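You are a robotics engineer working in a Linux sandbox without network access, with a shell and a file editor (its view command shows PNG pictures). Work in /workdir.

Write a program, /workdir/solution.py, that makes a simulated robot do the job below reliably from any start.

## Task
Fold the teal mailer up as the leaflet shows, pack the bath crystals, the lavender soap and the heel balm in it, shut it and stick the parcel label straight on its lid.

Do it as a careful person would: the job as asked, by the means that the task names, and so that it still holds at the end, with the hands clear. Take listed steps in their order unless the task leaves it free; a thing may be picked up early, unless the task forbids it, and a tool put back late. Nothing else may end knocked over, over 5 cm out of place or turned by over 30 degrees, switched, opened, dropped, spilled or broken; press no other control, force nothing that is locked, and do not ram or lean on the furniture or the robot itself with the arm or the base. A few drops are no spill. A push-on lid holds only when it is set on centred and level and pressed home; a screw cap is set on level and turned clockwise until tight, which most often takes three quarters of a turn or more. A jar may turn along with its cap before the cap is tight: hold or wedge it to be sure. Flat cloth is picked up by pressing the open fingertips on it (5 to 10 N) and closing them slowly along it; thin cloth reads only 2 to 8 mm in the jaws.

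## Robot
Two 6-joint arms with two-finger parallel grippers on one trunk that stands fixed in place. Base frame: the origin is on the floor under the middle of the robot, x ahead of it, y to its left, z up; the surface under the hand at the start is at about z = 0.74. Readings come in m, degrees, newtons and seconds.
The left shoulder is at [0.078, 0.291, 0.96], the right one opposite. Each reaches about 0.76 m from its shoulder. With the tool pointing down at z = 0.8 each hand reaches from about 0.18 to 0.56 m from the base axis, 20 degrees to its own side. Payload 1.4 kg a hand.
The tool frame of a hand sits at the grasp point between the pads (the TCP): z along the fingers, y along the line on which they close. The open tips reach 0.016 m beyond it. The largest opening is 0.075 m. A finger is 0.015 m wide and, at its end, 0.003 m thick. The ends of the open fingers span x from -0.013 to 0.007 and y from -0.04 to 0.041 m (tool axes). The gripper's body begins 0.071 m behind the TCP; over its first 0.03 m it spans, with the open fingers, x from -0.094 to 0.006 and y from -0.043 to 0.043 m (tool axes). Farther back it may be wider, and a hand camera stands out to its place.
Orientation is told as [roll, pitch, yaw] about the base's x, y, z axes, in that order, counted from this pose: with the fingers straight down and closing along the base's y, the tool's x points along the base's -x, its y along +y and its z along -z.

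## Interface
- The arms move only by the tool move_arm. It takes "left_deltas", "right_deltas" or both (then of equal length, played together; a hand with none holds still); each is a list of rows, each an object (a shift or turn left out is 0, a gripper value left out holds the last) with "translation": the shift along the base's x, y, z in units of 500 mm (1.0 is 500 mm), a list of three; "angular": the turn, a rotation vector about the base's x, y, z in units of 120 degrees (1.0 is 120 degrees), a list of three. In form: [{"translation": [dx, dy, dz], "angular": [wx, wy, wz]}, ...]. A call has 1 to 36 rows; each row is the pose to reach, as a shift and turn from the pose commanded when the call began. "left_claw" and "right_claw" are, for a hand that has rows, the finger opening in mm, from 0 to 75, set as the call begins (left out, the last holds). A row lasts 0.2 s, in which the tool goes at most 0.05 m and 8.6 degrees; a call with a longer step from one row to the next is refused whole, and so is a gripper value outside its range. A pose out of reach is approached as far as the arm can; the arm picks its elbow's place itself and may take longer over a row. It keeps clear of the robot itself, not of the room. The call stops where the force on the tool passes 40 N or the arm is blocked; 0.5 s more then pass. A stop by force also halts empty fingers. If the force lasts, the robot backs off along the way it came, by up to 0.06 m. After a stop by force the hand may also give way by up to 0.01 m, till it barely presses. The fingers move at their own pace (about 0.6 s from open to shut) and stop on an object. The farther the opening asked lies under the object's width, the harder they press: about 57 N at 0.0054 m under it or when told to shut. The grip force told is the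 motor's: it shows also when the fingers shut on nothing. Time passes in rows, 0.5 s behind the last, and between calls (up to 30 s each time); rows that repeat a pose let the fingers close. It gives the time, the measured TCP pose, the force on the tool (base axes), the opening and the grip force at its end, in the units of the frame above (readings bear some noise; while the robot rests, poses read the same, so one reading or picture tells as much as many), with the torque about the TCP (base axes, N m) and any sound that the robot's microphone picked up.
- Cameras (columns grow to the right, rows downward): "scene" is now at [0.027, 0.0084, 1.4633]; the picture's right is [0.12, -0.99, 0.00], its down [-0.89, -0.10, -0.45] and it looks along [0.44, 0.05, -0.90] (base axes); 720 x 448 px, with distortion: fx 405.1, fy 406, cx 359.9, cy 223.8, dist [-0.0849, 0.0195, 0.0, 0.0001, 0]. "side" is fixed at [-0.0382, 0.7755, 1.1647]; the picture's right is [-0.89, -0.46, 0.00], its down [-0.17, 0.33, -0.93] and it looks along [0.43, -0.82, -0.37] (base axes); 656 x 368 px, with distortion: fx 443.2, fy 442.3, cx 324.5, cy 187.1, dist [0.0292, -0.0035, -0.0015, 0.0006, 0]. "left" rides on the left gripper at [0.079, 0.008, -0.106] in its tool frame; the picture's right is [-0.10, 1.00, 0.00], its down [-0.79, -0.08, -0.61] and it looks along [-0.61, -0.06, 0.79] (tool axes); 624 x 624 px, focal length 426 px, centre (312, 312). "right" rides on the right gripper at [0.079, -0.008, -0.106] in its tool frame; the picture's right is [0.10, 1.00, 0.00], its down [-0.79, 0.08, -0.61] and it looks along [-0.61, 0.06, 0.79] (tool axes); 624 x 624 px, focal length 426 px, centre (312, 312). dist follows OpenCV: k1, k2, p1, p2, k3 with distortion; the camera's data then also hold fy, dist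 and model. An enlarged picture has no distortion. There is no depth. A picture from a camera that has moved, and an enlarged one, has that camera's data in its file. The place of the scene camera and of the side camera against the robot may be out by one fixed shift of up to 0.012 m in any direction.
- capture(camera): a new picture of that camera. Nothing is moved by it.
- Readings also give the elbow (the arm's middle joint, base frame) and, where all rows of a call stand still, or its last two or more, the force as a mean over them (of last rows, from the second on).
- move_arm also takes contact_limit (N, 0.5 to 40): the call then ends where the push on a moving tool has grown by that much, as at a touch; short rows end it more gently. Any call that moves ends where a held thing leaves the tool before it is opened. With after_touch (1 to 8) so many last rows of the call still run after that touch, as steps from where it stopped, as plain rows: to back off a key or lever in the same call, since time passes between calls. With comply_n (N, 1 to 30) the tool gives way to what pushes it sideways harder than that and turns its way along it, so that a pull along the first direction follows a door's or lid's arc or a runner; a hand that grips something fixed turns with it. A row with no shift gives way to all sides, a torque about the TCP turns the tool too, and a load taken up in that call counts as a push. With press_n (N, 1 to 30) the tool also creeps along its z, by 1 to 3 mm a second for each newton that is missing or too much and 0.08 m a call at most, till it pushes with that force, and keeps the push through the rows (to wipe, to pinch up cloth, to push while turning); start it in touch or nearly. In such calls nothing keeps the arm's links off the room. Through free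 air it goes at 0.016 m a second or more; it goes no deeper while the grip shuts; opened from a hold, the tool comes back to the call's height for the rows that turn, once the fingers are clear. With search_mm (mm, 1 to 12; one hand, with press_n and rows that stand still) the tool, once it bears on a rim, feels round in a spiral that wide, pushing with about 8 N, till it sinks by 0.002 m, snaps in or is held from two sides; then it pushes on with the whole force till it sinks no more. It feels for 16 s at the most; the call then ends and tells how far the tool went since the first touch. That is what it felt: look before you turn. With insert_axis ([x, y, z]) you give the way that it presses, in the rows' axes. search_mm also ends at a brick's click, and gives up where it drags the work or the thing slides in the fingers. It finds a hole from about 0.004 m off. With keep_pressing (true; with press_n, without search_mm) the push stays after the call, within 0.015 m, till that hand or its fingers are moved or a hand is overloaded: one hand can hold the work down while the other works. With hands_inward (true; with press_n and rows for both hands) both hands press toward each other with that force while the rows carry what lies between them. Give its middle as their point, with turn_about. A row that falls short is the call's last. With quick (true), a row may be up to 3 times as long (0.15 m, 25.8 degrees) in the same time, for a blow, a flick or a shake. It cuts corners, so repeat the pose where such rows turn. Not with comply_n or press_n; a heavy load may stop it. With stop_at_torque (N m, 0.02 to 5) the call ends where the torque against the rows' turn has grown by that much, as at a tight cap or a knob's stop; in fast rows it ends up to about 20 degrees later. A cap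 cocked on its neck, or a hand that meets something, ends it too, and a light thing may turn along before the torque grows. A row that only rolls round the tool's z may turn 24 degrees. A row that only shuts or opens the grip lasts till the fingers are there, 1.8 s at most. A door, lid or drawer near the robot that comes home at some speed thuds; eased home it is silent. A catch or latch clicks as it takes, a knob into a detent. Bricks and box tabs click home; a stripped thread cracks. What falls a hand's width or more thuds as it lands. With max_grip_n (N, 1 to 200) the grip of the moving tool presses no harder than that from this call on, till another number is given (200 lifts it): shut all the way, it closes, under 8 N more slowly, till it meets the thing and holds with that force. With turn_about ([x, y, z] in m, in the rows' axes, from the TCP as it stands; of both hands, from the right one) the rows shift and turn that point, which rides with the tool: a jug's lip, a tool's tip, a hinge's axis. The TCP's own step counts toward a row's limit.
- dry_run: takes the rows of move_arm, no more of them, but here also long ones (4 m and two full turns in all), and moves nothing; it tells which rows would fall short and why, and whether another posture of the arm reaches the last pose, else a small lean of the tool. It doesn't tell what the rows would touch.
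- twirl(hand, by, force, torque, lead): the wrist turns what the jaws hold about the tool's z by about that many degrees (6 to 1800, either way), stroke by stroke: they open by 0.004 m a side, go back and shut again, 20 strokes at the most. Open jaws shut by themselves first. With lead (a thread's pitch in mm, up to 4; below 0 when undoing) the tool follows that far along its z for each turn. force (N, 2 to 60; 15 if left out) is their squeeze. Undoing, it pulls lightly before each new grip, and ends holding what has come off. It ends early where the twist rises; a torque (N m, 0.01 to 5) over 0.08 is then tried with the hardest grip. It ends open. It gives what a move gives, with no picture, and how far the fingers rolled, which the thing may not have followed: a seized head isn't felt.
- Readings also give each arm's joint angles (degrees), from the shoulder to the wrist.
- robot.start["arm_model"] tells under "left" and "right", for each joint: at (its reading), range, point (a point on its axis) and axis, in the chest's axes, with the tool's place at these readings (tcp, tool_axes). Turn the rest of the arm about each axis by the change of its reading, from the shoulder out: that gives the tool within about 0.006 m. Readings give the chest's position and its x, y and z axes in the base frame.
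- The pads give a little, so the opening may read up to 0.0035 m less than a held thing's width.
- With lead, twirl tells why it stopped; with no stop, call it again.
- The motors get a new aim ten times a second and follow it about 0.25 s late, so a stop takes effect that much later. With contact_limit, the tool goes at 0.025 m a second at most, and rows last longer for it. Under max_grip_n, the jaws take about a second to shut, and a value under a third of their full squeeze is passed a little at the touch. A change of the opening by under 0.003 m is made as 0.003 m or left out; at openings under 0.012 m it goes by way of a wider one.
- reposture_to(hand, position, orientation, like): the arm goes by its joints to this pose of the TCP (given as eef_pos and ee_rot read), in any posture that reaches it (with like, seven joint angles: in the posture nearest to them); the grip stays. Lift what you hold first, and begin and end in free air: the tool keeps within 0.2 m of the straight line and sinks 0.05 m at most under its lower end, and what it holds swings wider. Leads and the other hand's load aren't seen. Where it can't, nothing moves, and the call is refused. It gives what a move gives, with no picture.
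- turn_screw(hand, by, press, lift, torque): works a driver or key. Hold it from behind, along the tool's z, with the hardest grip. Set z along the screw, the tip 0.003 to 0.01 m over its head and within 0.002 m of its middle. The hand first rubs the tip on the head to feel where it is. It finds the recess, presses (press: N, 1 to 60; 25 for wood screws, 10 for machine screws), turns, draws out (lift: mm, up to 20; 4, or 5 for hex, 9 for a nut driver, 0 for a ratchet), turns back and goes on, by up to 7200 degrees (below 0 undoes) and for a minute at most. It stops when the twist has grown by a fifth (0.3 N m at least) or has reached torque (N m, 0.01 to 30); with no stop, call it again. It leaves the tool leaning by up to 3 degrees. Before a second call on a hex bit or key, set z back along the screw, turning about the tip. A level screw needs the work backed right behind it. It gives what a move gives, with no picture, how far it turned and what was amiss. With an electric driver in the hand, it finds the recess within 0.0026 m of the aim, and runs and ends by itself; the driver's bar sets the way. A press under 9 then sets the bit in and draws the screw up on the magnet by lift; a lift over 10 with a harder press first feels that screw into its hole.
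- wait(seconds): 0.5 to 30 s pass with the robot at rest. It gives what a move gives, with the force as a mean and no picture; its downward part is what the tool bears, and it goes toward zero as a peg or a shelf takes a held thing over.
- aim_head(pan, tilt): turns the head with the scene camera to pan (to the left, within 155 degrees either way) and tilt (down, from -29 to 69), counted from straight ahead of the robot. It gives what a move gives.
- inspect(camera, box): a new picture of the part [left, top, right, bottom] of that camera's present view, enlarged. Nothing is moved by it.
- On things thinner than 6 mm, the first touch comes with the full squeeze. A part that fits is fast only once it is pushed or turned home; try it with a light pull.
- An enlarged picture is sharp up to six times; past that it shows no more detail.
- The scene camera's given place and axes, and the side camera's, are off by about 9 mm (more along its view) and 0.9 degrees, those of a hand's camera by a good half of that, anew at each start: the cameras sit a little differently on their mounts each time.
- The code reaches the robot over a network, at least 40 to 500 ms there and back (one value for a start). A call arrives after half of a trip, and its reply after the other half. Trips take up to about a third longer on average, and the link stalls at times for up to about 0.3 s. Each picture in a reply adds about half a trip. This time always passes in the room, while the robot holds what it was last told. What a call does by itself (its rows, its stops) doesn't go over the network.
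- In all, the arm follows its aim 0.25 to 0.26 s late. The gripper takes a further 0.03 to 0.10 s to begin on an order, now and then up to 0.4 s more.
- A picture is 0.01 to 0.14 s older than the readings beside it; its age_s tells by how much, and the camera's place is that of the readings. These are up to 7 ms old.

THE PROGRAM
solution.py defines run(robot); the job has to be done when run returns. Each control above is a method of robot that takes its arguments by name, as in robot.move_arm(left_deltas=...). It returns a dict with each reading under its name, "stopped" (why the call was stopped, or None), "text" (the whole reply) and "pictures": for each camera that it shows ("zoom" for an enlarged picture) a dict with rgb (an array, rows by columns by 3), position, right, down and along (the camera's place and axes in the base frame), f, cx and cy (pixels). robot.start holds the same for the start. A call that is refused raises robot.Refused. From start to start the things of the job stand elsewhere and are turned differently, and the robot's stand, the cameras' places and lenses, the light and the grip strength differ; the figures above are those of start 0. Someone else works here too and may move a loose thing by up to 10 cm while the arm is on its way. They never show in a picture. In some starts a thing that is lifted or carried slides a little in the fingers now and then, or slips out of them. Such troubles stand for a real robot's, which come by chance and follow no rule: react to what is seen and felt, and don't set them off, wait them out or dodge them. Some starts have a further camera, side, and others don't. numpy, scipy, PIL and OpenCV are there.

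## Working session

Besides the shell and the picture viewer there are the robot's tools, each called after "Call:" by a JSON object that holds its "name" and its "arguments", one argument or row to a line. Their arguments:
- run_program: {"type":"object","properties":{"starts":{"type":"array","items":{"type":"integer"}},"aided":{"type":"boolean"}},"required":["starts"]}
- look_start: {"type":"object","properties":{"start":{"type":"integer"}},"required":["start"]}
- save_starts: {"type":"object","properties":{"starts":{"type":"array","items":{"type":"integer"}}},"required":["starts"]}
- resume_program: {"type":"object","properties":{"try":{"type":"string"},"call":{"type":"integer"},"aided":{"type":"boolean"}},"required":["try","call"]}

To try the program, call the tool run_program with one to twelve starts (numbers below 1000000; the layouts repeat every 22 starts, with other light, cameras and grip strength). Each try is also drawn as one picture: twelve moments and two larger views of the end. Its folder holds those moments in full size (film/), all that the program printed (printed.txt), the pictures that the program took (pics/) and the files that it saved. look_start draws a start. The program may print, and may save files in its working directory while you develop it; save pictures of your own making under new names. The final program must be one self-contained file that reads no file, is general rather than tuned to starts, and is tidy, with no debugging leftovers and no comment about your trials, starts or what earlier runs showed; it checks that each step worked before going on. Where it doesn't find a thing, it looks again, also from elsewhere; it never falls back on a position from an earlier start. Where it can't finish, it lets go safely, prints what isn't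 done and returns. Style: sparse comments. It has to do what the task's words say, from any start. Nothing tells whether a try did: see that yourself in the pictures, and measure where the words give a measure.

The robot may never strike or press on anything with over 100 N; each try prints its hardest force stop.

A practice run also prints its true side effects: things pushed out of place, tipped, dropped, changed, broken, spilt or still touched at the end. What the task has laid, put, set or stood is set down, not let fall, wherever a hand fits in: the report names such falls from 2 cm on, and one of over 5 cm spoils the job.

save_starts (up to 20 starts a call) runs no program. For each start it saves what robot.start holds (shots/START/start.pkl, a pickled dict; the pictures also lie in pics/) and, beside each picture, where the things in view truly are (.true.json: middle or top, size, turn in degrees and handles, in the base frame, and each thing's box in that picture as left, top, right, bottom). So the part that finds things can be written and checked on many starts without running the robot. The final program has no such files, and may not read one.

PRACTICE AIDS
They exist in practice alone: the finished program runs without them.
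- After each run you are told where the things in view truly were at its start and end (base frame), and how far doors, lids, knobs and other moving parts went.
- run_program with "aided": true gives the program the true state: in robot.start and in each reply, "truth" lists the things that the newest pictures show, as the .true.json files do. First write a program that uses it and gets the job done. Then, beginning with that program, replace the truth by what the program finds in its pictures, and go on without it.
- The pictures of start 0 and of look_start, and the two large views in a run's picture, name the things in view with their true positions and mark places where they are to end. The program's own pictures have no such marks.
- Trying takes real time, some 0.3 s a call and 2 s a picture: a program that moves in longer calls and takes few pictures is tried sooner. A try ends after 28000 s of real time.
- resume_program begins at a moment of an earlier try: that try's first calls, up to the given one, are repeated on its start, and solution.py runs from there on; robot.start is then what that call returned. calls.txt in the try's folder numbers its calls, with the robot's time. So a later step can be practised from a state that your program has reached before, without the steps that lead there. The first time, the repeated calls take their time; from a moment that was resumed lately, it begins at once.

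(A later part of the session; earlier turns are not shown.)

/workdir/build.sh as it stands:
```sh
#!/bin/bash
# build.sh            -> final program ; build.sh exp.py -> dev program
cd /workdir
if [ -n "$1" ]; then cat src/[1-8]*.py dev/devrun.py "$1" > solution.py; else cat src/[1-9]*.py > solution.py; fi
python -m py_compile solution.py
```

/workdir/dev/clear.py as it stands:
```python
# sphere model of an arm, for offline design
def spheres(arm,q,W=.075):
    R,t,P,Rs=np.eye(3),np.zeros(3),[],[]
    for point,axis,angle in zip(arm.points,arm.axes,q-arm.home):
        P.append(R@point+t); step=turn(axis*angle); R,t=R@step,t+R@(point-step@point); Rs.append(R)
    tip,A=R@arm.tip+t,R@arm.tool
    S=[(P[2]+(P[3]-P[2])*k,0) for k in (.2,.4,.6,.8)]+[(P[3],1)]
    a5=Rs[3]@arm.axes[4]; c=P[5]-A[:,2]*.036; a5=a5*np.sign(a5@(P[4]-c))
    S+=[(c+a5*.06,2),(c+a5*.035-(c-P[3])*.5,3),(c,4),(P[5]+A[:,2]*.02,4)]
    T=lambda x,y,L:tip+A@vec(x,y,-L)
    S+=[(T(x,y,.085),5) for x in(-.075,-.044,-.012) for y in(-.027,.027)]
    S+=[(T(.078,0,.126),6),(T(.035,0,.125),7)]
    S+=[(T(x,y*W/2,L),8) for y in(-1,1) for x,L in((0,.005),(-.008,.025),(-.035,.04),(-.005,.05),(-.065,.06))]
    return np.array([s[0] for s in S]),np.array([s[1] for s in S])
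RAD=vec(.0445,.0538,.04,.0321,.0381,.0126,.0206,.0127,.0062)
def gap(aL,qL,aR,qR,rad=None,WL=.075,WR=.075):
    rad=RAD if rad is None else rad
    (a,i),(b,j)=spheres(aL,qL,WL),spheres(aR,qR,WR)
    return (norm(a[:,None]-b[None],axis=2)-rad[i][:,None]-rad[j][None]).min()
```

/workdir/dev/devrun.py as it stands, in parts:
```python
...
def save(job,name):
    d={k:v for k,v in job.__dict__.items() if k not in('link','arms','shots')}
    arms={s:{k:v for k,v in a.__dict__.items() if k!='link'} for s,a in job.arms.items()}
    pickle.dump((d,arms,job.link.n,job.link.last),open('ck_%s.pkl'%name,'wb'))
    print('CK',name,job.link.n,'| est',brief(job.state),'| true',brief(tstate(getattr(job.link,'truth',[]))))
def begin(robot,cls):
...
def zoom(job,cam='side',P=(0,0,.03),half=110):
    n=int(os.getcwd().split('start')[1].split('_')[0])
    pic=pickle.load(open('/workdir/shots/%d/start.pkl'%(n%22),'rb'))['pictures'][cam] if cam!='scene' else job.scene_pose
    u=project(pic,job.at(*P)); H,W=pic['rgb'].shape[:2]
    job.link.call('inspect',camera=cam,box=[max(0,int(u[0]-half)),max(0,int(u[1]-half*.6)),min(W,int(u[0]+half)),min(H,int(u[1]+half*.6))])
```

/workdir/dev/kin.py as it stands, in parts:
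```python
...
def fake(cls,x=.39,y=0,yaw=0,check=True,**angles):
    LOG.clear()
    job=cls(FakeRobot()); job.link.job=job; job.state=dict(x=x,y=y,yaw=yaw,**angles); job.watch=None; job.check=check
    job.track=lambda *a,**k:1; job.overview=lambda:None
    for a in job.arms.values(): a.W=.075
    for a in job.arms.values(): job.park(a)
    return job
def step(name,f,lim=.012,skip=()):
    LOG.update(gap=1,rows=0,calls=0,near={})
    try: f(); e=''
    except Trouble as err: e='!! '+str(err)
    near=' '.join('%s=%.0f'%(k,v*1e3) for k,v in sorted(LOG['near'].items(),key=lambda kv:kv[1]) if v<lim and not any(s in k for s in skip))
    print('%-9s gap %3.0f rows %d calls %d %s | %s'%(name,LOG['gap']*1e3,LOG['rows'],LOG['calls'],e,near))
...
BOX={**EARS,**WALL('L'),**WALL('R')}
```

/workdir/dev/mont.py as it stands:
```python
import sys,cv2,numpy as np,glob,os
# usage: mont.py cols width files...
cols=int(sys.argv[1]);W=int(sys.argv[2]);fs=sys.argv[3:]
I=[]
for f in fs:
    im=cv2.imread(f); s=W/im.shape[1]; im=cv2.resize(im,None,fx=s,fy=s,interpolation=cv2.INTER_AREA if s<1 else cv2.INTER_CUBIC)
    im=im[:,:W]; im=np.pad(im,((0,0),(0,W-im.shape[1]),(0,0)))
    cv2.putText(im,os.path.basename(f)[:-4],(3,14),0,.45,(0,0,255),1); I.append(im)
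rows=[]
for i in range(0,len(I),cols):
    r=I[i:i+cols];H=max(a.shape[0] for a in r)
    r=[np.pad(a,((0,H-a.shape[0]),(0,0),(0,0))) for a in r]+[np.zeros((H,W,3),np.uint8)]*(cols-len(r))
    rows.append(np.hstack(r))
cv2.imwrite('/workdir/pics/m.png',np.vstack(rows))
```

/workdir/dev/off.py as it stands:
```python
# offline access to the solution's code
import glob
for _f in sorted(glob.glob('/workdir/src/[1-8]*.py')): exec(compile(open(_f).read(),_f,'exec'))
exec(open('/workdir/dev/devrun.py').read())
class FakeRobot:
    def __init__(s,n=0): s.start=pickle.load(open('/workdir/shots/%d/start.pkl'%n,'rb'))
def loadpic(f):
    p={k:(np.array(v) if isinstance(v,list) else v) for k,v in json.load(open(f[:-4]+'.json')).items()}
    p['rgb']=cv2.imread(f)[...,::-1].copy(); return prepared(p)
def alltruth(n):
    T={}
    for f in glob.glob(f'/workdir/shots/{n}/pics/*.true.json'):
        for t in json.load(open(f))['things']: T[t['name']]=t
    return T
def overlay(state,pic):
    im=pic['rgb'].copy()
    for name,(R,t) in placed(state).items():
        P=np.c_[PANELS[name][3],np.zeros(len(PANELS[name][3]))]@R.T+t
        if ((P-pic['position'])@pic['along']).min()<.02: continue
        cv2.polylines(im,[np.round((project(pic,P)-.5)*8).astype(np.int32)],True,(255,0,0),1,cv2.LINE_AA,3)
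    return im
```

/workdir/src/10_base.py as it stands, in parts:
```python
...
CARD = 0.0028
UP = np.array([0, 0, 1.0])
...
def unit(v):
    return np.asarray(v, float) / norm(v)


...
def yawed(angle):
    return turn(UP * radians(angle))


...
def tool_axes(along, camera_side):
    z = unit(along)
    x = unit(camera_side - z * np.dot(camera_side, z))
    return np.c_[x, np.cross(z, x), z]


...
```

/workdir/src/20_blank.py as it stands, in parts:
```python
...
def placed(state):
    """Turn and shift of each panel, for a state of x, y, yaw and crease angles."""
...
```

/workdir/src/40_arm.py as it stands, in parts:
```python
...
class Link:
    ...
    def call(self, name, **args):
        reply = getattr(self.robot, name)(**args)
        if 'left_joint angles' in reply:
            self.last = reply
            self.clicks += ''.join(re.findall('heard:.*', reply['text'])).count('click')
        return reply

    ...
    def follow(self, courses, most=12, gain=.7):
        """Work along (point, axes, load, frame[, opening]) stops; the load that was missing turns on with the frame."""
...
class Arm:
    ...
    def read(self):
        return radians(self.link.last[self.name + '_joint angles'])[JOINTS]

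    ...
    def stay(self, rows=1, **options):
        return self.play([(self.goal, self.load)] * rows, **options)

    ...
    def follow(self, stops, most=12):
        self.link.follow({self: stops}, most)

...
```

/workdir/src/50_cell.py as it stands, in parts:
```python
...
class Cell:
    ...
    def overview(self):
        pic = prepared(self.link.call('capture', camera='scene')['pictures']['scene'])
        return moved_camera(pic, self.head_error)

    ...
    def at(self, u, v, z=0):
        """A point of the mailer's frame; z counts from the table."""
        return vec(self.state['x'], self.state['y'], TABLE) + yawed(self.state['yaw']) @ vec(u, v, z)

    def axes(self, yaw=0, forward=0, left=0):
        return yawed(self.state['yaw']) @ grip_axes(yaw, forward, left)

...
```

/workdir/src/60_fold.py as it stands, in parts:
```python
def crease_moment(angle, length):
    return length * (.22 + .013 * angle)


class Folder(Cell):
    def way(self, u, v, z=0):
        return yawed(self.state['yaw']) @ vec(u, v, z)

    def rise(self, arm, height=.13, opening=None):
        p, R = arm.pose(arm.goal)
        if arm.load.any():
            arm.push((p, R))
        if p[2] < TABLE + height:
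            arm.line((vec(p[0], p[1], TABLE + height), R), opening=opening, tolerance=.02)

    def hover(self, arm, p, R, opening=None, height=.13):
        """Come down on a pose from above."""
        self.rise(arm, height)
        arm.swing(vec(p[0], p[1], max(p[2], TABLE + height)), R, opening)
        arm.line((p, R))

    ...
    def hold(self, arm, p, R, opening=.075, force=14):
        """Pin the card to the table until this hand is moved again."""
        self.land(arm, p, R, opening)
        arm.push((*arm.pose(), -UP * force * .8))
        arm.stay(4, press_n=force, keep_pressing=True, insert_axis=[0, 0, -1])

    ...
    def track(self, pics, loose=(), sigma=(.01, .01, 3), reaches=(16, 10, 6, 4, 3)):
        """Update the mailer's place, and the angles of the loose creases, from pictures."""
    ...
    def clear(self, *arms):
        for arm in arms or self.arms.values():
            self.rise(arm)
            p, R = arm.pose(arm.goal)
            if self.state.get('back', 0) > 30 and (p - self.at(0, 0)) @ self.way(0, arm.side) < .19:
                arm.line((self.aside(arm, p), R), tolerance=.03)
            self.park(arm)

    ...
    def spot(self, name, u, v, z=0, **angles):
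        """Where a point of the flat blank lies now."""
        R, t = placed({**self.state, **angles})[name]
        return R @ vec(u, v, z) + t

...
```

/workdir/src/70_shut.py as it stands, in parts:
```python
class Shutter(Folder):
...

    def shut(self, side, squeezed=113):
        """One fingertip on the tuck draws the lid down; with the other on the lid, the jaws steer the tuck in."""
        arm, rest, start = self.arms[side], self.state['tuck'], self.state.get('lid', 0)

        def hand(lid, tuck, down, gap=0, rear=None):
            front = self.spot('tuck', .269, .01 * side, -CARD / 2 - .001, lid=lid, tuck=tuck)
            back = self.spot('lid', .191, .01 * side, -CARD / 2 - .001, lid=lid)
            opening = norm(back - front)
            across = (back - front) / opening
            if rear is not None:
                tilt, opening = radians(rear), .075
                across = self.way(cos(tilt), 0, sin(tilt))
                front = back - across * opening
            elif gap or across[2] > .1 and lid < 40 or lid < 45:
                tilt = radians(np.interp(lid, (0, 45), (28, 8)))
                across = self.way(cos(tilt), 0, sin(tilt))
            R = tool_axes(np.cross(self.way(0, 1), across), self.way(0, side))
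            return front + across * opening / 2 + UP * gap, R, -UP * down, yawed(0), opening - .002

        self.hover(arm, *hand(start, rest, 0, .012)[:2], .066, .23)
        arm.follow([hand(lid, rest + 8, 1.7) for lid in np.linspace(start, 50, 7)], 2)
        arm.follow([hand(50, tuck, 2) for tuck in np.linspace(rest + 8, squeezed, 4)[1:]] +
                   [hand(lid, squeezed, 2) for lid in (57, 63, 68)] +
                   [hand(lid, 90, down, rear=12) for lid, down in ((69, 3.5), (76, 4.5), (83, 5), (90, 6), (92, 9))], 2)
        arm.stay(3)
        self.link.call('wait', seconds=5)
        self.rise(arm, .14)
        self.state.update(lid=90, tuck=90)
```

Call:
{"name": "resume_program", "arguments": {
  "try": "063_start0",
  "call": 373,
  "aided": true
}}

```text
start 0: the program ran to its end; ended at 1218 s after 127 calls; force stops 0; side effects: none; picture: runs/067_start0/film.png
truly, at the start (base frame, m): teal mailer middle [0.345, 0.034, 0.741], turned -94.0 degrees; bath crystals middle [0.48, 0.276, 0.748], turned -140.0 degrees; teal mailer inside top [0.349, 0.034, 0.743], turned -94.0 degrees; lavender soap middle [0.407, 0.4, 0.748], turned 60.0 degrees; heel balm middle [0.299, -0.25, 0.748], turned -10.0 degrees; parcel label middle [0.506, -0.308, 0.815], turned -117.0 degrees; teal mailer right front ear middle [0.249, -0.081, 0.741], turned to -0.0 degrees (shut 90.0, open 0.0); teal mailer right outer wall middle [0.338, -0.096, 0.741], turned to -0.0 degrees (shut 90.0, open 0.0); teal mailer right wall top middle [0.335, -0.13, 0.741], turned to 0.0 degrees (shut 90.0, open 0.0); teal mailer front wall middle [0.255, 0.04, 0.741], turned to 0.0 degrees (shut 90.0, open 0.0); teal mailer left front ear middle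 [0.264, 0.161, 0.741], turned to -0.0 degrees (shut 90.0, open 0.0); teal mailer left outer wall middle [0.353, 0.164, 0.741], turned to -0.0 degrees (shut 90.0, open 0.0); teal mailer right inner wall middle [0.333, -0.165, 0.741], turned to 0.0 degrees (shut 90.0, open 0.0); teal mailer left wall top middle [0.356, 0.199, 0.741], turned to 0.0 degrees (shut 90.0, open 0.0); teal mailer left inner wall middle [0.358, 0.233, 0.741], turned to 0.0 degrees (shut 90.0, open 0.0); teal mailer right back ear middle [0.427, -0.092, 0.741], turned to 0.0 degrees (shut 90.0, open 0.0)
truly, at the end (base frame, m): teal mailer middle [0.314, 0.025, 0.741], turned -90.0 degrees; bath crystals middle [0.48, 0.276, 0.748], turned -140.0 degrees; teal mailer inside top [0.318, 0.025, 0.743], turned -90.0 degrees; lavender soap middle [0.407, 0.4, 0.748], turned 60.0 degrees; heel balm middle [0.299, -0.25, 0.748], turned -10.0 degrees; parcel label middle [0.506, -0.308, 0.815], turned -117.0 degrees; teal mailer left lid wing middle [0.329, 0.111, 0.849], turned to 92.5 degrees (shut 90.0, open 0.0); teal mailer left wall top middle [0.314, 0.12, 0.805], turned to 79.4 degrees (shut 90.0, open 0.0); label feeder middle [0.536, -0.324, 0.777], turned -117.0 degrees; teal mailer left outer wall middle [0.314, 0.123, 0.773], turned to 89.6 degrees (shut 90.0, open 0.0); teal mailer left inner wall middle [0.314, 0.116, 0.775], turned to 99.9 degrees (shut 90.0, open 0.0); teal mailer right lid wing middle [0.33, -0.063, 0.849], turned to 88.3 degrees (shut 90.0, open 0.0); teal mailer right wall top middle [0.314, -0.07, 0.805], turned to 88.7 degrees (shut 90.0, open 0.0); teal mailer tuck flap middle [0.301, 0.025, 0.909], turned to 68.6 degrees (shut 90.0, open 0.0); teal mailer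 right outer wall middle [0.314, -0.074, 0.773], turned to 89.6 degrees (shut 90.0, open 0.0); teal mailer right inner wall middle [0.314, -0.067, 0.774], turned to 90.6 degrees (shut 90.0, open 0.0)
truly, parts that move: teal mailer right front ear turns from 90 (shut) to 0 (open) degrees: -0 at the start, -0 to -0 on the way, -0 at the end; teal mailer right outer wall turns from 90 (shut) to 0 (open) degrees: -0 at the start, -0 to 90.1 on the way, 89.6 at the end; teal mailer right wall top turns from 90 (shut) to 0 (open) degrees: 0 at the start, 0 to 89.8 on the way, 88.7 at the end; teal mailer front wall turns from 90 (shut) to 0 (open) degrees: 0 at the start, 0 to 89.5 on the way, 89.5 at the end; teal mailer left front ear turns from 90 (shut) to 0 (open) degrees: -0 at the start, -0 to -0 on the way, -0 at the end; teal mailer left outer wall turns from 90 (shut) to 0 (open) degrees: -0 at the start, -0 to 89.7 on the way, 89.6 at the end; teal mailer right inner wall turns from 90 (shut) to 0 (open) degrees: 0 at the start, 0 to 90.7 on the way, 90.6 at the end; teal mailer left wall top turns from 90 (shut) to 0 (open) degrees: 0 at the start, 0 to 79.4 on the way, 79.4 at the end
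94 wingR=89 0.879
CK tuck 468 | est (360,21,0.2) lid=-11 tuck=71 wingL=94 wingR=89 | true (361,20,0.0) tuck=73 wingL=92 wingR=88
469 l -89,399,230 at -90,400,227 F-1,-1,-1 w75.0  (361,20,0.0) tuck=73 wingL=92 wingR=88
470 l 82,10,230 at 81,11,227 F-3,1,-1 w66.0  (361,20,0.0) lid=-13 tuck=73 wingL=92 wingR=88
471 l 82,10,222 at 81,9,220 F2,-2,1 w66.0  (361,20,0.0) lid=-13 tuck=73 wingL=92 wingR=88
472 l 79,10,205 at 78,11,203 F1,-1,2 w62.0  (361,20,0.0) lid=-13 tuck=87 wingL=92 wingR=88
473 l 57,10,202 at 58,11,199 F1,-2,1 w61.8  (360,20,0.0) lid=-4 tuck=88 wingL=92 wingR=88
474 l 36,10,193 at 39,11,194 F0,-1,1 w61.8  (355,21,0.0) lid=2 tuck=88 wingL=92 wingR=88
475 l 18,10,179 at 17,10,179 F1,-0,2 w61.8  (354,21,0.0) lid=12 tuck=91 wingL=92 wingR=88
476 l 1,10,163 at 2,10,165 F1,1,3 w62.0  (354,21,0.0) lid=20 tuck=91 wingL=92 wingR=88
477 l -13,10,143 at -19,12,137 F-1,2,0 w62.3  (310,20,0.0) lid=2 tuck=74 wingL=92 wingR=88
478 l -24,10,114 at -23,9,114 F-1,1,0 w59.4  (306,21,0.0 tilt1) tuck=74 wingL=92 wingR=88
479 l -22,10,112 at -22,11,109 F2,-1,1 w57.6  (306,22,0.0) lid=-2 tuck=81 wingL=92 wingR=88
480 l -19,10,110 at -21,12,107 F1,-2,1 w51.7  (304,22,0.0) lid=-2 tuck=85 wingL=92 wingR=88
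481 l -16,10,108 at -17,10,106 F1,-1,-0 w49.7  (307,21,0.0) tuck=88 wingL=92 wingR=88
482 l -21,10,99 at -19,10,104 F0,-1,3 w49.7  (307,21,0.0) lid=5 tuck=90 wingL=92 wingR=88
483 l -24,10,90 at -18,9,101 F0,-2,5 w49.7  (306,21,0.0) lid=9 tuck=93 wingL=92 wingR=88
484 l -26,10,83 at -18,9,99 F-1,0,8 w49.7  (306,21,0.0) lid=13 tuck=96 wingL=92 wingR=88
485 l -41,10,84 at -39,9,89 F-2,2,8 w72.6  (307,19,0.0) lid=18 tuck=85 wingL=92 wingR=88
486 l -44,10,76 at -40,8,87 F-2,1,14 w72.6  (308,19,0.0 tilt3) lid=23 tuck=84 wingL=92 wingR=88
487 l -46,10,67 at -33,9,84 F-2,-0,15 w72.8  (309,19,0.0 tilt10) lid=32 tuck=84 wingL=92 wingR=88
488 l -47,10,59 at -25,7,78 F1,3,16 w73.0  (312,19,0.0 tilt21) lid=46 tuck=83 wingL=92 wingR=88
489 l -47,10,57 at -23,7,76 F1,2,18 w73.0  (312,19,0.0 tilt21) lid=49 tuck=83 wingL=92 wingR=88
490 l -47,10,57 at -23,7,76 F0,1,17 w73.0  (312,19,0.0 tilt21) lid=49 tuck=83 wingL=92 wingR=88
492 l -47,10,57 at -21,7,77 F-1,2,8 w72.8  (312,19,1.0 tilt21) lid=50 tuck=83 wingL=92 wingR=88
493 l -47,10,140 at -45,13,141 F-1,1,-0 w72.6  (312,23,1.0 tilt1) lid=24 tuck=69 wingL=92 wingR=88
track (321,26,0.8) lid=92 tuck=90 wingL=94 wingR=89 0.486
CK shut 500 | est (321,26,0.8) lid=92 tuck=90 wingL=94 wingR=89 | true (314,25,0.0) tuck=69 wingL=92 wingR=88
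```

```bash
cd /workdir; grep -n "CK\|track" runs/067_start0/printed.txt; ls runs/067_start0/pics; python dev/mont.py 2 700 runs/067_start0/pics/*zoom*.png
```

```text
1:track (360,24,1.7) wingL=82 wingR=84 0.794
2:CK wings 436 | est (360,24,1.7) wingL=82 wingR=84 | true (360,24,1.0) wingL=93 wingR=95
3:track (360,21,0.2) lid=-11 tuck=71 wingL=94 wingR=89 0.879
4:CK tuck 468 | est (360,21,0.2) lid=-11 tuck=71 wingL=94 wingR=89 | true (361,20,0.0) tuck=73 wingL=92 wingR=88
29:track (321,26,0.8) lid=92 tuck=90 wingL=94 wingR=89 0.486
30:CK shut 500 | est (321,26,0.8) lid=92 tuck=90 wingL=94 wingR=89 | true (314,25,0.0) tuck=69 wingL=92 wingR=88
439_scene.json
439_scene.png
504_scene.json
504_scene.png
537_scene.json
537_scene.png
563_zoom.json
563_zoom.png
569_scene.json
569_scene.png
570_zoom.json
570_zoom.png
```

View /workdir/pics/m.png

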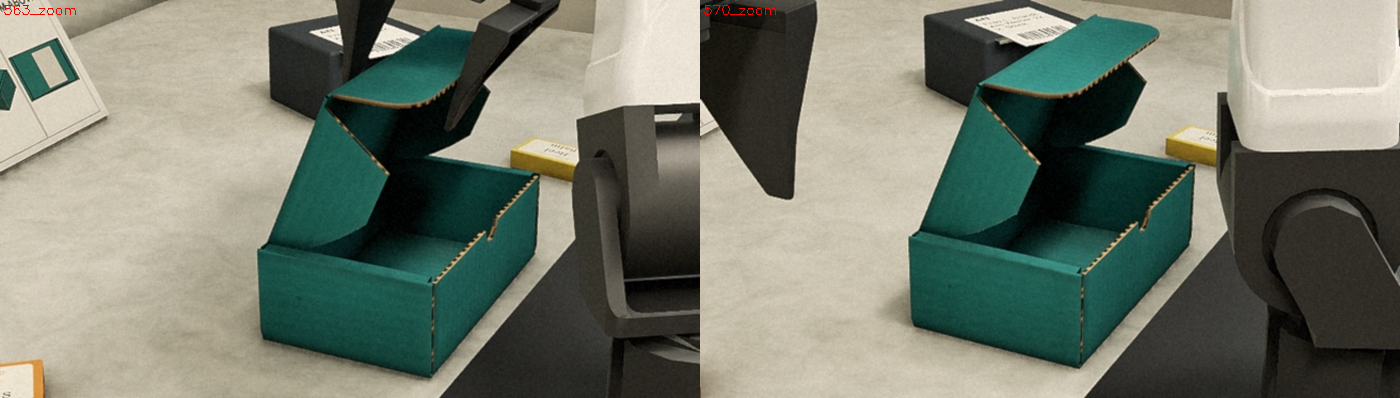

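```bash
cd /workdir
python - <<'E'
s=open('src/70_shut.py').read()
s=s[:s.index('    def shut(')]
s+='''    def backstop(self, side):
        """Stand a fingertip on the table behind the back wall, with the fingers' edges along it."""
        R = self.axes(0, 0, -50 * side)
        self.hold(self.arms[side], self.at(.0715, .03 * side, .002), R, 0, 14)

    def shut(self, side, squeezed=113):
        """One fingertip on the tuck and one on the lid bring the lid down and steer the tuck in."""
        arm, rest, start, v = self.arms[side], self.state['tuck'], self.state['lid'], -.035 * side

        def hand(front, tilt, opening, load):
            across = self.way(cos(tilt), 0, sin(tilt))
            R = tool_axes(np.cross(self.way(0, 1), across), self.way(0, side))
            return front + across * opening / 2, R, load, yawed(0), opening - .002

        def wedge(lid, tuck, gap=0):
            frames = placed({**self.state, 'lid': lid, 'tuck': tuck})
            front = self.spot('tuck', .267, v, -CARD / 2 - .001 - gap, lid=lid, tuck=tuck)
            span = self.spot('lid', .197, v, -CARD / 2 - .001, lid=lid) - front
            on_tuck = max(.006 * (tuck - rest), 0) / .0315
            on_lid = max(crease_moment(lid, .175) - on_tuck * (.0315 + .1135 * cos(radians(tuck))), 0) / .075
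            load = (gap == 0) * (frames['tuck'][0][:, 2] * on_tuck + frames['lid'][0][:, 2] * on_lid)
            return hand(front, max(np.arcsin(unit(span)[2]), radians(4)), norm(span), load)

        def press(lid, force):
            tilt, rear = radians(14), self.spot('lid', .197, v, -CARD / 2 - .001, lid=lid)
            return hand(rear - self.way(cos(tilt), 0, sin(tilt)) * .075, tilt, .075, -UP * force)

        self.hover(arm, *wedge(start, rest, .012)[:2], .052, .21)
        arm.follow([wedge(lid, np.interp(lid, (start, 52), (rest + 12, 100))) for lid in np.linspace(start, 52, 5)] +
                   [wedge(lid, tuck) for lid, tuck in ((54, 107), (55, squeezed), (61, squeezed), (66, squeezed), (70, squeezed - 4))] +
                   [press(lid, force) for lid, force in ((71, 3.5), (77, 4.5), (84, 5), (90, 6), (92, 9))], 3)
        arm.stay(3)
        self.link.call('wait', seconds=5)
        self.rise(arm, .14)
        self.state.update(lid=90, tuck=90)
'''
open('src/70_shut.py','w').write(s)
E
cat > dev/t.py <<'E'
exec(open('/workdir/dev/kin.py').read())
np.seterr(all='ignore')
for X,Y in((.314,.025),(.364,.021),(.39,.06),(.41,0)):
  for s in(1,-1):
    job=fake(Shutter,X,Y,0,**BOX,wingL=90,wingR=90,tuck=69,lid=24); L,R=job.arms[1],job.arms[-1]
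    step('stop',lambda:job.backstop(-s),.025)
    step('shut',lambda:job.shut(s),skip=['tuck','lid','wing'])
E
python dev/t.py
```

```text
stop      gap 404 rows 36 calls 5  | rfinger/outerR=4 rfinger/back=4 rfinger/lid=4 rbody/outerR=4 rbody/back=5 rbody/lid=5 rfinger/back earR=5 rfinger/wingR=6 rbody/back earR=7 rfinger/innerR=7 rfinger/topR=7 rbody/wingR=8 rbody/topR=11 rfinger/base=11 rbody/innerR=12 rcam/wingR=12 rcam/lid=13 rcam/tuck=18 rbody/table=20 rcam/topR=24 rcam/outerR=24 rcam/innerR=24
shut      gap   2 rows 67 calls 21  | 
stop      gap 451 rows 35 calls 5  | lfinger/outerL=4 lfinger/back=4 lfinger/lid=4 lbody/outerL=4 lbody/back=5 lbody/lid=5 lfinger/back earL=5 lfinger/wingL=6 lbody/back earL=7 lfinger/innerL=7 lfinger/topL=7 lbody/wingL=8 lbody/topL=11 lfinger/base=11 lbody/innerL=12 lcam/wingL=12 lcam/lid=13 lcam/tuck=18 lbody/table=20 lcam/topL=24 lcam/outerL=24 lcam/innerL=24
shut      gap 490 rows 1 calls 1 !! the right hand cannot reach [0.329 0.06  0.95 ] | 
stop      gap 418 rows 36 calls 5  | rfinger/outerR=4 rfinger/back=4 rfinger/lid=4 rbody/outerR=4 rbody/back=5 rbody/lid=5 rfinger/back earR=5 rfinger/wingR=6 rbody/back earR=7 rfinger/innerR=7 rfinger/topR=7 rbody/wingR=8 rbody/topR=11 rfinger/base=11 rbody/innerR=12 rcam/wingR=12 rcam/lid=13 rcam/tuck=18 rbody/table=20 rcam/topR=24 rcam/outerR=24 rcam/innerR=24
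shut      gap 465 rows 1 calls 1 !! the left hand cannot reach [ 0.379 -0.014  0.95 ] | 
stop      gap 457 rows 35 calls 5  | lfinger/outerL=4 lfinger/back=4 lfinger/lid=4 lbody/outerL=4 lbody/back=5 lbody/lid=5 lfinger/back earL=5 lfinger/wingL=6 lbody/back earL=7 lfinger/innerL=7 lfinger/topL=7 lbody/wingL=8 lbody/topL=11 lfinger/base=11 lbody/innerL=12 lcam/wingL=12 lcam/lid=13 lcam/tuck=18 lbody/table=20 lcam/topL=24 lcam/outerL=24 lcam/innerL=24
shut      gap 500 rows 1 calls 1 !! the right hand cannot reach [0.379 0.056 0.95 ] | 
stop      gap 390 rows 38 calls 5  | rfinger/outerR=4 rfinger/back=4 rfinger/lid=4 rbody/outerR=4 rbody/back=5 rbody/lid=5 rfinger/back earR=5 rfinger/wingR=6 rbody/back earR=7 rfinger/innerR=7 rfinger/topR=7 rbody/wingR=8 rbody/topR=11 rfinger/base=11 rbody/innerR=12 rcam/wingR=12 rcam/lid=13 rcam/tuck=18 rbody/table=20 rcam/topR=24 rcam/outerR=24 rcam/innerR=24
shut      gap 443 rows 1 calls 1 !! the left hand cannot reach [0.405 0.025 0.95 ] | 
stop      gap 499 rows 34 calls 5  | lfinger/outerL=4 lfinger/back=4 lfinger/lid=4 lbody/outerL=4 lbody/back=5 lbody/lid=5 lfinger/back earL=5 lfinger/wingL=6 lbody/back earL=7 lfinger/innerL=7 lfinger/topL=7 lbody/wingL=8 lbody/topL=11 lfinger/base=11 lbody/innerL=12 lcam/wingL=12 lcam/lid=13 lcam/tuck=18 lbody/table=20 lcam/topL=24 lcam/outerL=24 lcam/innerL=24
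shut      gap 542 rows 1 calls 1 !! the right hand cannot reach [0.405 0.095 0.95 ] | 
stop      gap 450 rows 36 calls 5  | rfinger/outerR=4 rfinger/back=4 rfinger/lid=4 rbody/outerR=4 rbody/back=5 rbody/lid=5 rfinger/back earR=5 rfinger/wingR=6 rbody/back earR=7 rfinger/innerR=7 rfinger/topR=7 rbody/wingR=8 rbody/topR=11 rfinger/base=11 rbody/innerR=12 rcam/wingR=12 rcam/lid=13 rcam/tuck=18 rbody/table=20 rcam/topR=24 rcam/outerR=24 rcam/innerR=24
shut      gap 500 rows 1 calls 1 !! the left hand cannot reach [ 0.425 -0.035  0.95 ] | 
stop      gap 450 rows 36 calls 5  | lfinger/outerL=4 lfinger/back=4 lfinger/lid=4 lbody/outerL=4 lbody/back=5 lbody/lid=5 lfinger/back earL=5 lfinger/wingL=6 lbody/back earL=7 lfinger/innerL=7 lfinger/topL=7 lbody/wingL=8 lbody/topL=11 lfinger/base=11 lbody/innerL=12 lcam/wingL=12 lcam/lid=13 lcam/tuck=18 lbody/table=20 lcam/topL=24 lcam/outerL=24 lcam/innerL=24
shut      gap 500 rows 1 calls 1 !! the right hand cannot reach [0.425 0.035 0.95 ] | 
```

```bash
cd /workdir; python - <<'E'
s=open('src/70_shut.py').read()
s=s[:s.index('    def backstop(')]
s+='''    def shut(self, side, squeezed=113):
        """One fingertip on the tuck and one on the lid bring the lid down and steer the tuck in."""
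        arm, rest, start, v = self.arms[side], self.state['tuck'], self.state['lid'], .012 * side

        def hand(front, tilt, opening, down):
            across = self.way(cos(tilt), 0, sin(tilt))
            R = tool_axes(np.cross(self.way(0, 1), across) - self.way(0, .47 * side), self.way(0, side))
            return front + across * opening / 2 - R[:, 0] * .007, R, -UP * down, yawed(0), opening - .001

        def wedge(lid, tuck, down=2.2):
            front = self.spot('tuck', .269, v, -CARD / 2, lid=lid, tuck=tuck)
            spans = [self.spot('lid', u, v, -CARD / 2, lid=lid) - front for u in np.arange(.195, .235, .001)]
            span = next((span for span in spans if span[2] > 0), spans[-1])
            return hand(front, np.arcsin(unit(span)[2]), norm(span), down)

        def press(lid, down):
            tilt, rear = radians(14), self.spot('lid', .195, v, -CARD / 2, lid=lid)
            return hand(rear - self.way(cos(tilt), 0, sin(tilt)) * .075, tilt, .075, down)

        p, R, *_, opening = wedge(start, rest)
        self.hover(arm, p + UP * .012, R, opening, .2)
        arm.follow([wedge(lid, rest + 10) for lid in np.linspace(start, 51, 5)] +
                   [wedge(lid, tuck) for lid, tuck in ((52, 93), (53, 103), (54, squeezed), (60, squeezed), (65, squeezed), (69, squeezed - 4))] +
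                   [press(lid, force) for lid, force in ((70, 3.5), (77, 4.5), (84, 5), (90, 6), (92, 9))], 2)
        arm.stay(3)
        self.link.call('wait', seconds=5)
        self.rise(arm, .14)
        self.state.update(lid=90, tuck=90)
'''
open('src/70_shut.py','w').write(s)
E
cat > dev/t.py <<'E'
exec(open('/workdir/dev/kin.py').read())
np.seterr(all='ignore')
for X,Y in((.314,.025),(.364,.021),(.39,.06),(.41,0)):
  for s in(1,-1):
    job=fake(Shutter,X,Y,0,**BOX,wingL=90,wingR=90,tuck=69,lid=24); L,R=job.arms[1],job.arms[-1]
    if X<.32 and s==1: job.watch=lambda a,p,R:print(*np.round((p-job.at(0,0))*1e3)[[0,2]].astype(int),round(degrees(np.arcsin(R[0,2]))),round(a.W*1e3),end=' | ') if p[2]<.93 else 0
    step('shut',lambda:job.shut(s),skip=['tuck','lid','wing'])
E
python dev/t.py
cat > dev/e.py <<'E'
RESUME='067_start0/ck_shut.pkl'
ONLY=['lid','tuck','wingL','wingR']
def run(robot):
    job=begin(robot,Shutter); L,R=job.arms[1],job.arms[-1]
    job.state.update(x=.314,y=.025,yaw=0,lid=24,tuck=69)
    job.track([job.overview()],['lid','tuck'])
    job.verbose=True
    job.shut(1)
    job.verbose=False
    zoom(job,'side',(0,0,.06),110)
    job.clear()
    job.link.call('wait',seconds=20)
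    zoom(job,'side',(0,0,.06),110)
    save(job,'shut')
E
./build.sh dev/e.py; tail -3 runs/067_start0/calls.txt
```

```text
-3 182 -1 34 | -3 177 0 36 | -2 171 1 36 | -2 165 1 36 | -7 160 1 38 | -12 155 1 38 | -16 150 1 41 | -20 144 1 41 | -23 138 1 46 | -26 132 1 46 | -27 125 1 52 | -29 119 0 52 | -27 115 2 52 | -24 112 3 52 | -24 111 5 48 | -23 109 7 48 | -21 107 12 43 | -23 102 14 43 | -25 98 17 43 | -26 94 19 43 | -28 90 21 43 | -30 84 24 45 | -36 84 20 74 | -41 84 16 74 | -46 84 13 74 | -48 80 13 74 | -49 76 13 74 | -50 72 13 74 | -51 67 13 74 | -51 60 13 74 | -51 59 13 74 | -51 58 13 74 | -51 57 13 74 | -51 57 13 74 | -51 57 13 74 | -51 57 13 74 | -51 57 13 74 | -51 57 13 74 | -51 57 13 74 | -51 57 13 74 | -51 57 13 74 | -51 57 13 74 | -51 57 13 74 | -51 78 13 74 | -51 99 13 74 | -51 119 13 74 | -51 140 13 74 | shut      gap 316 rows 63 calls 21  | 
shut      gap 268 rows 65 calls 21  | 
shut      gap 335 rows 63 calls 21  | 
shut      gap 296 rows 65 calls 21  | 
shut      gap 387 rows 63 calls 21  | 
shut      gap 272 rows 67 calls 21  | 
shut      gap 337 rows 65 calls 21  | 
shut      gap 337 rows 65 calls 21  | 
498 1216.4 s wait
499 1216.7 s capture
500 1217.4 s inspect
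```

```bash
cd /workdir; cat dev/e.py; cat src/70_shut.py; wc -l src/*.py dev/*.py
```

```text
RESUME='067_start0/ck_shut.pkl'
ONLY=['lid','tuck','wingL','wingR']
def run(robot):
    job=begin(robot,Shutter); L,R=job.arms[1],job.arms[-1]
    job.state.update(x=.314,y=.025,yaw=0,lid=24,tuck=69)
    job.track([job.overview()],['lid','tuck'])
    job.verbose=True
    job.shut(1)
    job.verbose=False
    zoom(job,'side',(0,0,.06),110)
    job.clear()
    job.link.call('wait',seconds=20)
    zoom(job,'side',(0,0,.06),110)
    save(job,'shut')


class Shutter(Folder):
    def grasp(self, name, u, v, lean, **angles):
        """Fingertips at a point of a flap, pointing toward the box and leaning in from the side by this angle."""
        R, t = placed({**self.state, **angles})[name]
        outward, lean = vec(0, np.sign(v), 0), radians(lean)
        return R @ vec(u, v, 0) + t, tool_axes(R @ (vec(-cos(lean), 0, 0) - outward * sin(lean)), R @ outward)

    def pinch(self, arm, p, R, opening=.04, depth=.05, grip=60):
        self.hover(arm, p - R[:, 2] * depth, R, opening, p[2] - TABLE + .04)
        arm.line((p, R), tolerance=.003)
        if grip:
            arm.stay(opening=0, max_grip_n=grip)

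    def fold_tuck(self, side, peak=128, dwell=25):
        """Pinch the tuck and turn it over while the lid leans back."""
        arm, tuck, lid = self.arms[side], self.state.get('tuck', 0), self.state.get('lid', 0)

        def hand(angle, lid, share=0):
            frame = placed({**self.state, 'lid': lid})['lid'][0]
            force = share * (crease_moment(angle, .164) + crease_moment(abs(lid), .175)) / .1135
            return *self.grasp('tuck', .27, .055 * side, 30, tuck=angle, lid=lid), -frame[:, 2] * force, frame

        self.pinch(arm, *hand(tuck, lid)[:2])
        arm.follow([hand(tuck + (peak - tuck) * k, lid + (78 - peak - lid) * k, 1) for k in np.linspace(0, 1, 7)[1:]], 4)
        self.link.call('wait', seconds=dwell)
        rest = peak - 56
        arm.push(hand(rest, 78 - peak, .3)[:3], hand(rest, -20)[:3], hand(rest, 78 - rest)[:3], hand(rest, -12)[:3], step=.012)
        self.let_go(arm, .04, -arm.pose()[1][:, 2] * .05)
        self.state.update(tuck=rest, lid=-15)

    def hold_lid(self, side):
        arm = self.arms[side]
        p, R = self.grasp('tuck', .268, .052 * side, 40)
        self.pinch(arm, p, R)
        arm.push((p, R, -UP * 5))

    def fold_wing(self, side, peak=150, dwell=22):
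        """One fingertip takes the wing round while the other hand holds the lid."""
        arm, holder, name = self.arms[side], self.arms[-side], 'wing' + SIDES[side]
        held, now = holder.pose(holder.goal), self.state.get(name, 0)

        def finger(angle, share=1, gap=0):
            frame = placed({**self.state, name: angle})[name][0]
            R = self.grasp(name, .196, .128 * side, 52, lid=0, **{name: np.interp(angle, (0, 90, 150), (5, 60, 80))})[1]
            bulk = abs(frame[:, 2] @ R) @ (.007, .002, 0)
            tip = self.spot(name, .196, .128 * side, -CARD / 2 - bulk - gap, **{name: angle})
            return tip, R, frame[:, 2] * share * crease_moment(angle, .104) / .041, frame

        def brace(stop):
            return *held, -UP * 5 - .8 * stop[2], np.eye(3)

        self.pinch(arm, *finger(now, gap=.012)[:2], 0, grip=0)
        stops = [finger(angle) for angle in np.linspace(now, peak, int((peak - now) / 14) + 2)[1:]]
        self.link.follow({arm: stops, holder: [brace(stop) for stop in stops]}, 4)
        self.link.call('wait', seconds=dwell)
        stops = [finger(peak - 60 * k, 1 - k) for k in (.25, .5, .75, 1)] + [finger(peak - 70, 0, .01)]
        self.link.push({arm: [stop[:3] for stop in stops], holder: [brace(stop)[:3] for stop in stops]}, .012)
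        p, R = arm.pose(arm.goal)
        arm.line((p - R[:, 2] * .05, R), tolerance=.02)
        self.state[name] = peak - 60

    def shut(self, side, squeezed=113):
        """One fingertip on the tuck and one on the lid bring the lid down and steer the tuck in."""
        arm, rest, start, v = self.arms[side], self.state['tuck'], self.state['lid'], .012 * side

        def hand(front, tilt, opening, down):
            across = self.way(cos(tilt), 0, sin(tilt))
            R = tool_axes(np.cross(self.way(0, 1), across) - self.way(0, .47 * side), self.way(0, side))
            return front + across * opening / 2 - R[:, 0] * .007, R, -UP * down, yawed(0), opening - .001

        def wedge(lid, tuck, down=2.2):
            front = self.spot('tuck', .269, v, -CARD / 2, lid=lid, tuck=tuck)
            spans = [self.spot('lid', u, v, -CARD / 2, lid=lid) - front for u in np.arange(.195, .235, .001)]
            span = next((span for span in spans if span[2] > 0), spans[-1])
            return hand(front, np.arcsin(unit(span)[2]), norm(span), down)

        def press(lid, down):
            tilt, rear = radians(14), self.spot('lid', .195, v, -CARD / 2, lid=lid)
            return hand(rear - self.way(cos(tilt), 0, sin(tilt)) * .075, tilt, .075, down)

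        p, R, *_, opening = wedge(start, rest)
        self.hover(arm, p + UP * .012, R, opening, .2)
        arm.follow([wedge(lid, rest + 10) for lid in np.linspace(start, 51, 5)] +
                   [wedge(lid, tuck) for lid, tuck in ((52, 93), (53, 103), (54, squeezed), (60, squeezed), (65, squeezed), (69, squeezed - 4))] +
                   [press(lid, force) for lid, force in ((70, 3.5), (77, 4.5), (84, 5), (90, 6), (92, 9))], 2)
        arm.stay(3)
        self.link.call('wait', seconds=5)
        self.rise(arm, .14)
        self.state.update(lid=90, tuck=90)
   62 src/10_base.py
   79 src/20_blank.py
  146 src/30_vision.py
  242 src/40_arm.py
   94 src/50_cell.py
  235 src/60_fold.py
   91 src/70_shut.py
   19 dev/clear.py
   25 dev/dbg.py
   58 dev/devrun.py
   14 dev/e.py
   71 dev/kin.py
   28 dev/lay.py
  106 dev/lib0.py
    1 dev/load.py
   14 dev/mont.py
   21 dev/off.py
   20 dev/p.py
    7 dev/t.py
  197 dev/vis.py
 1530 total
```

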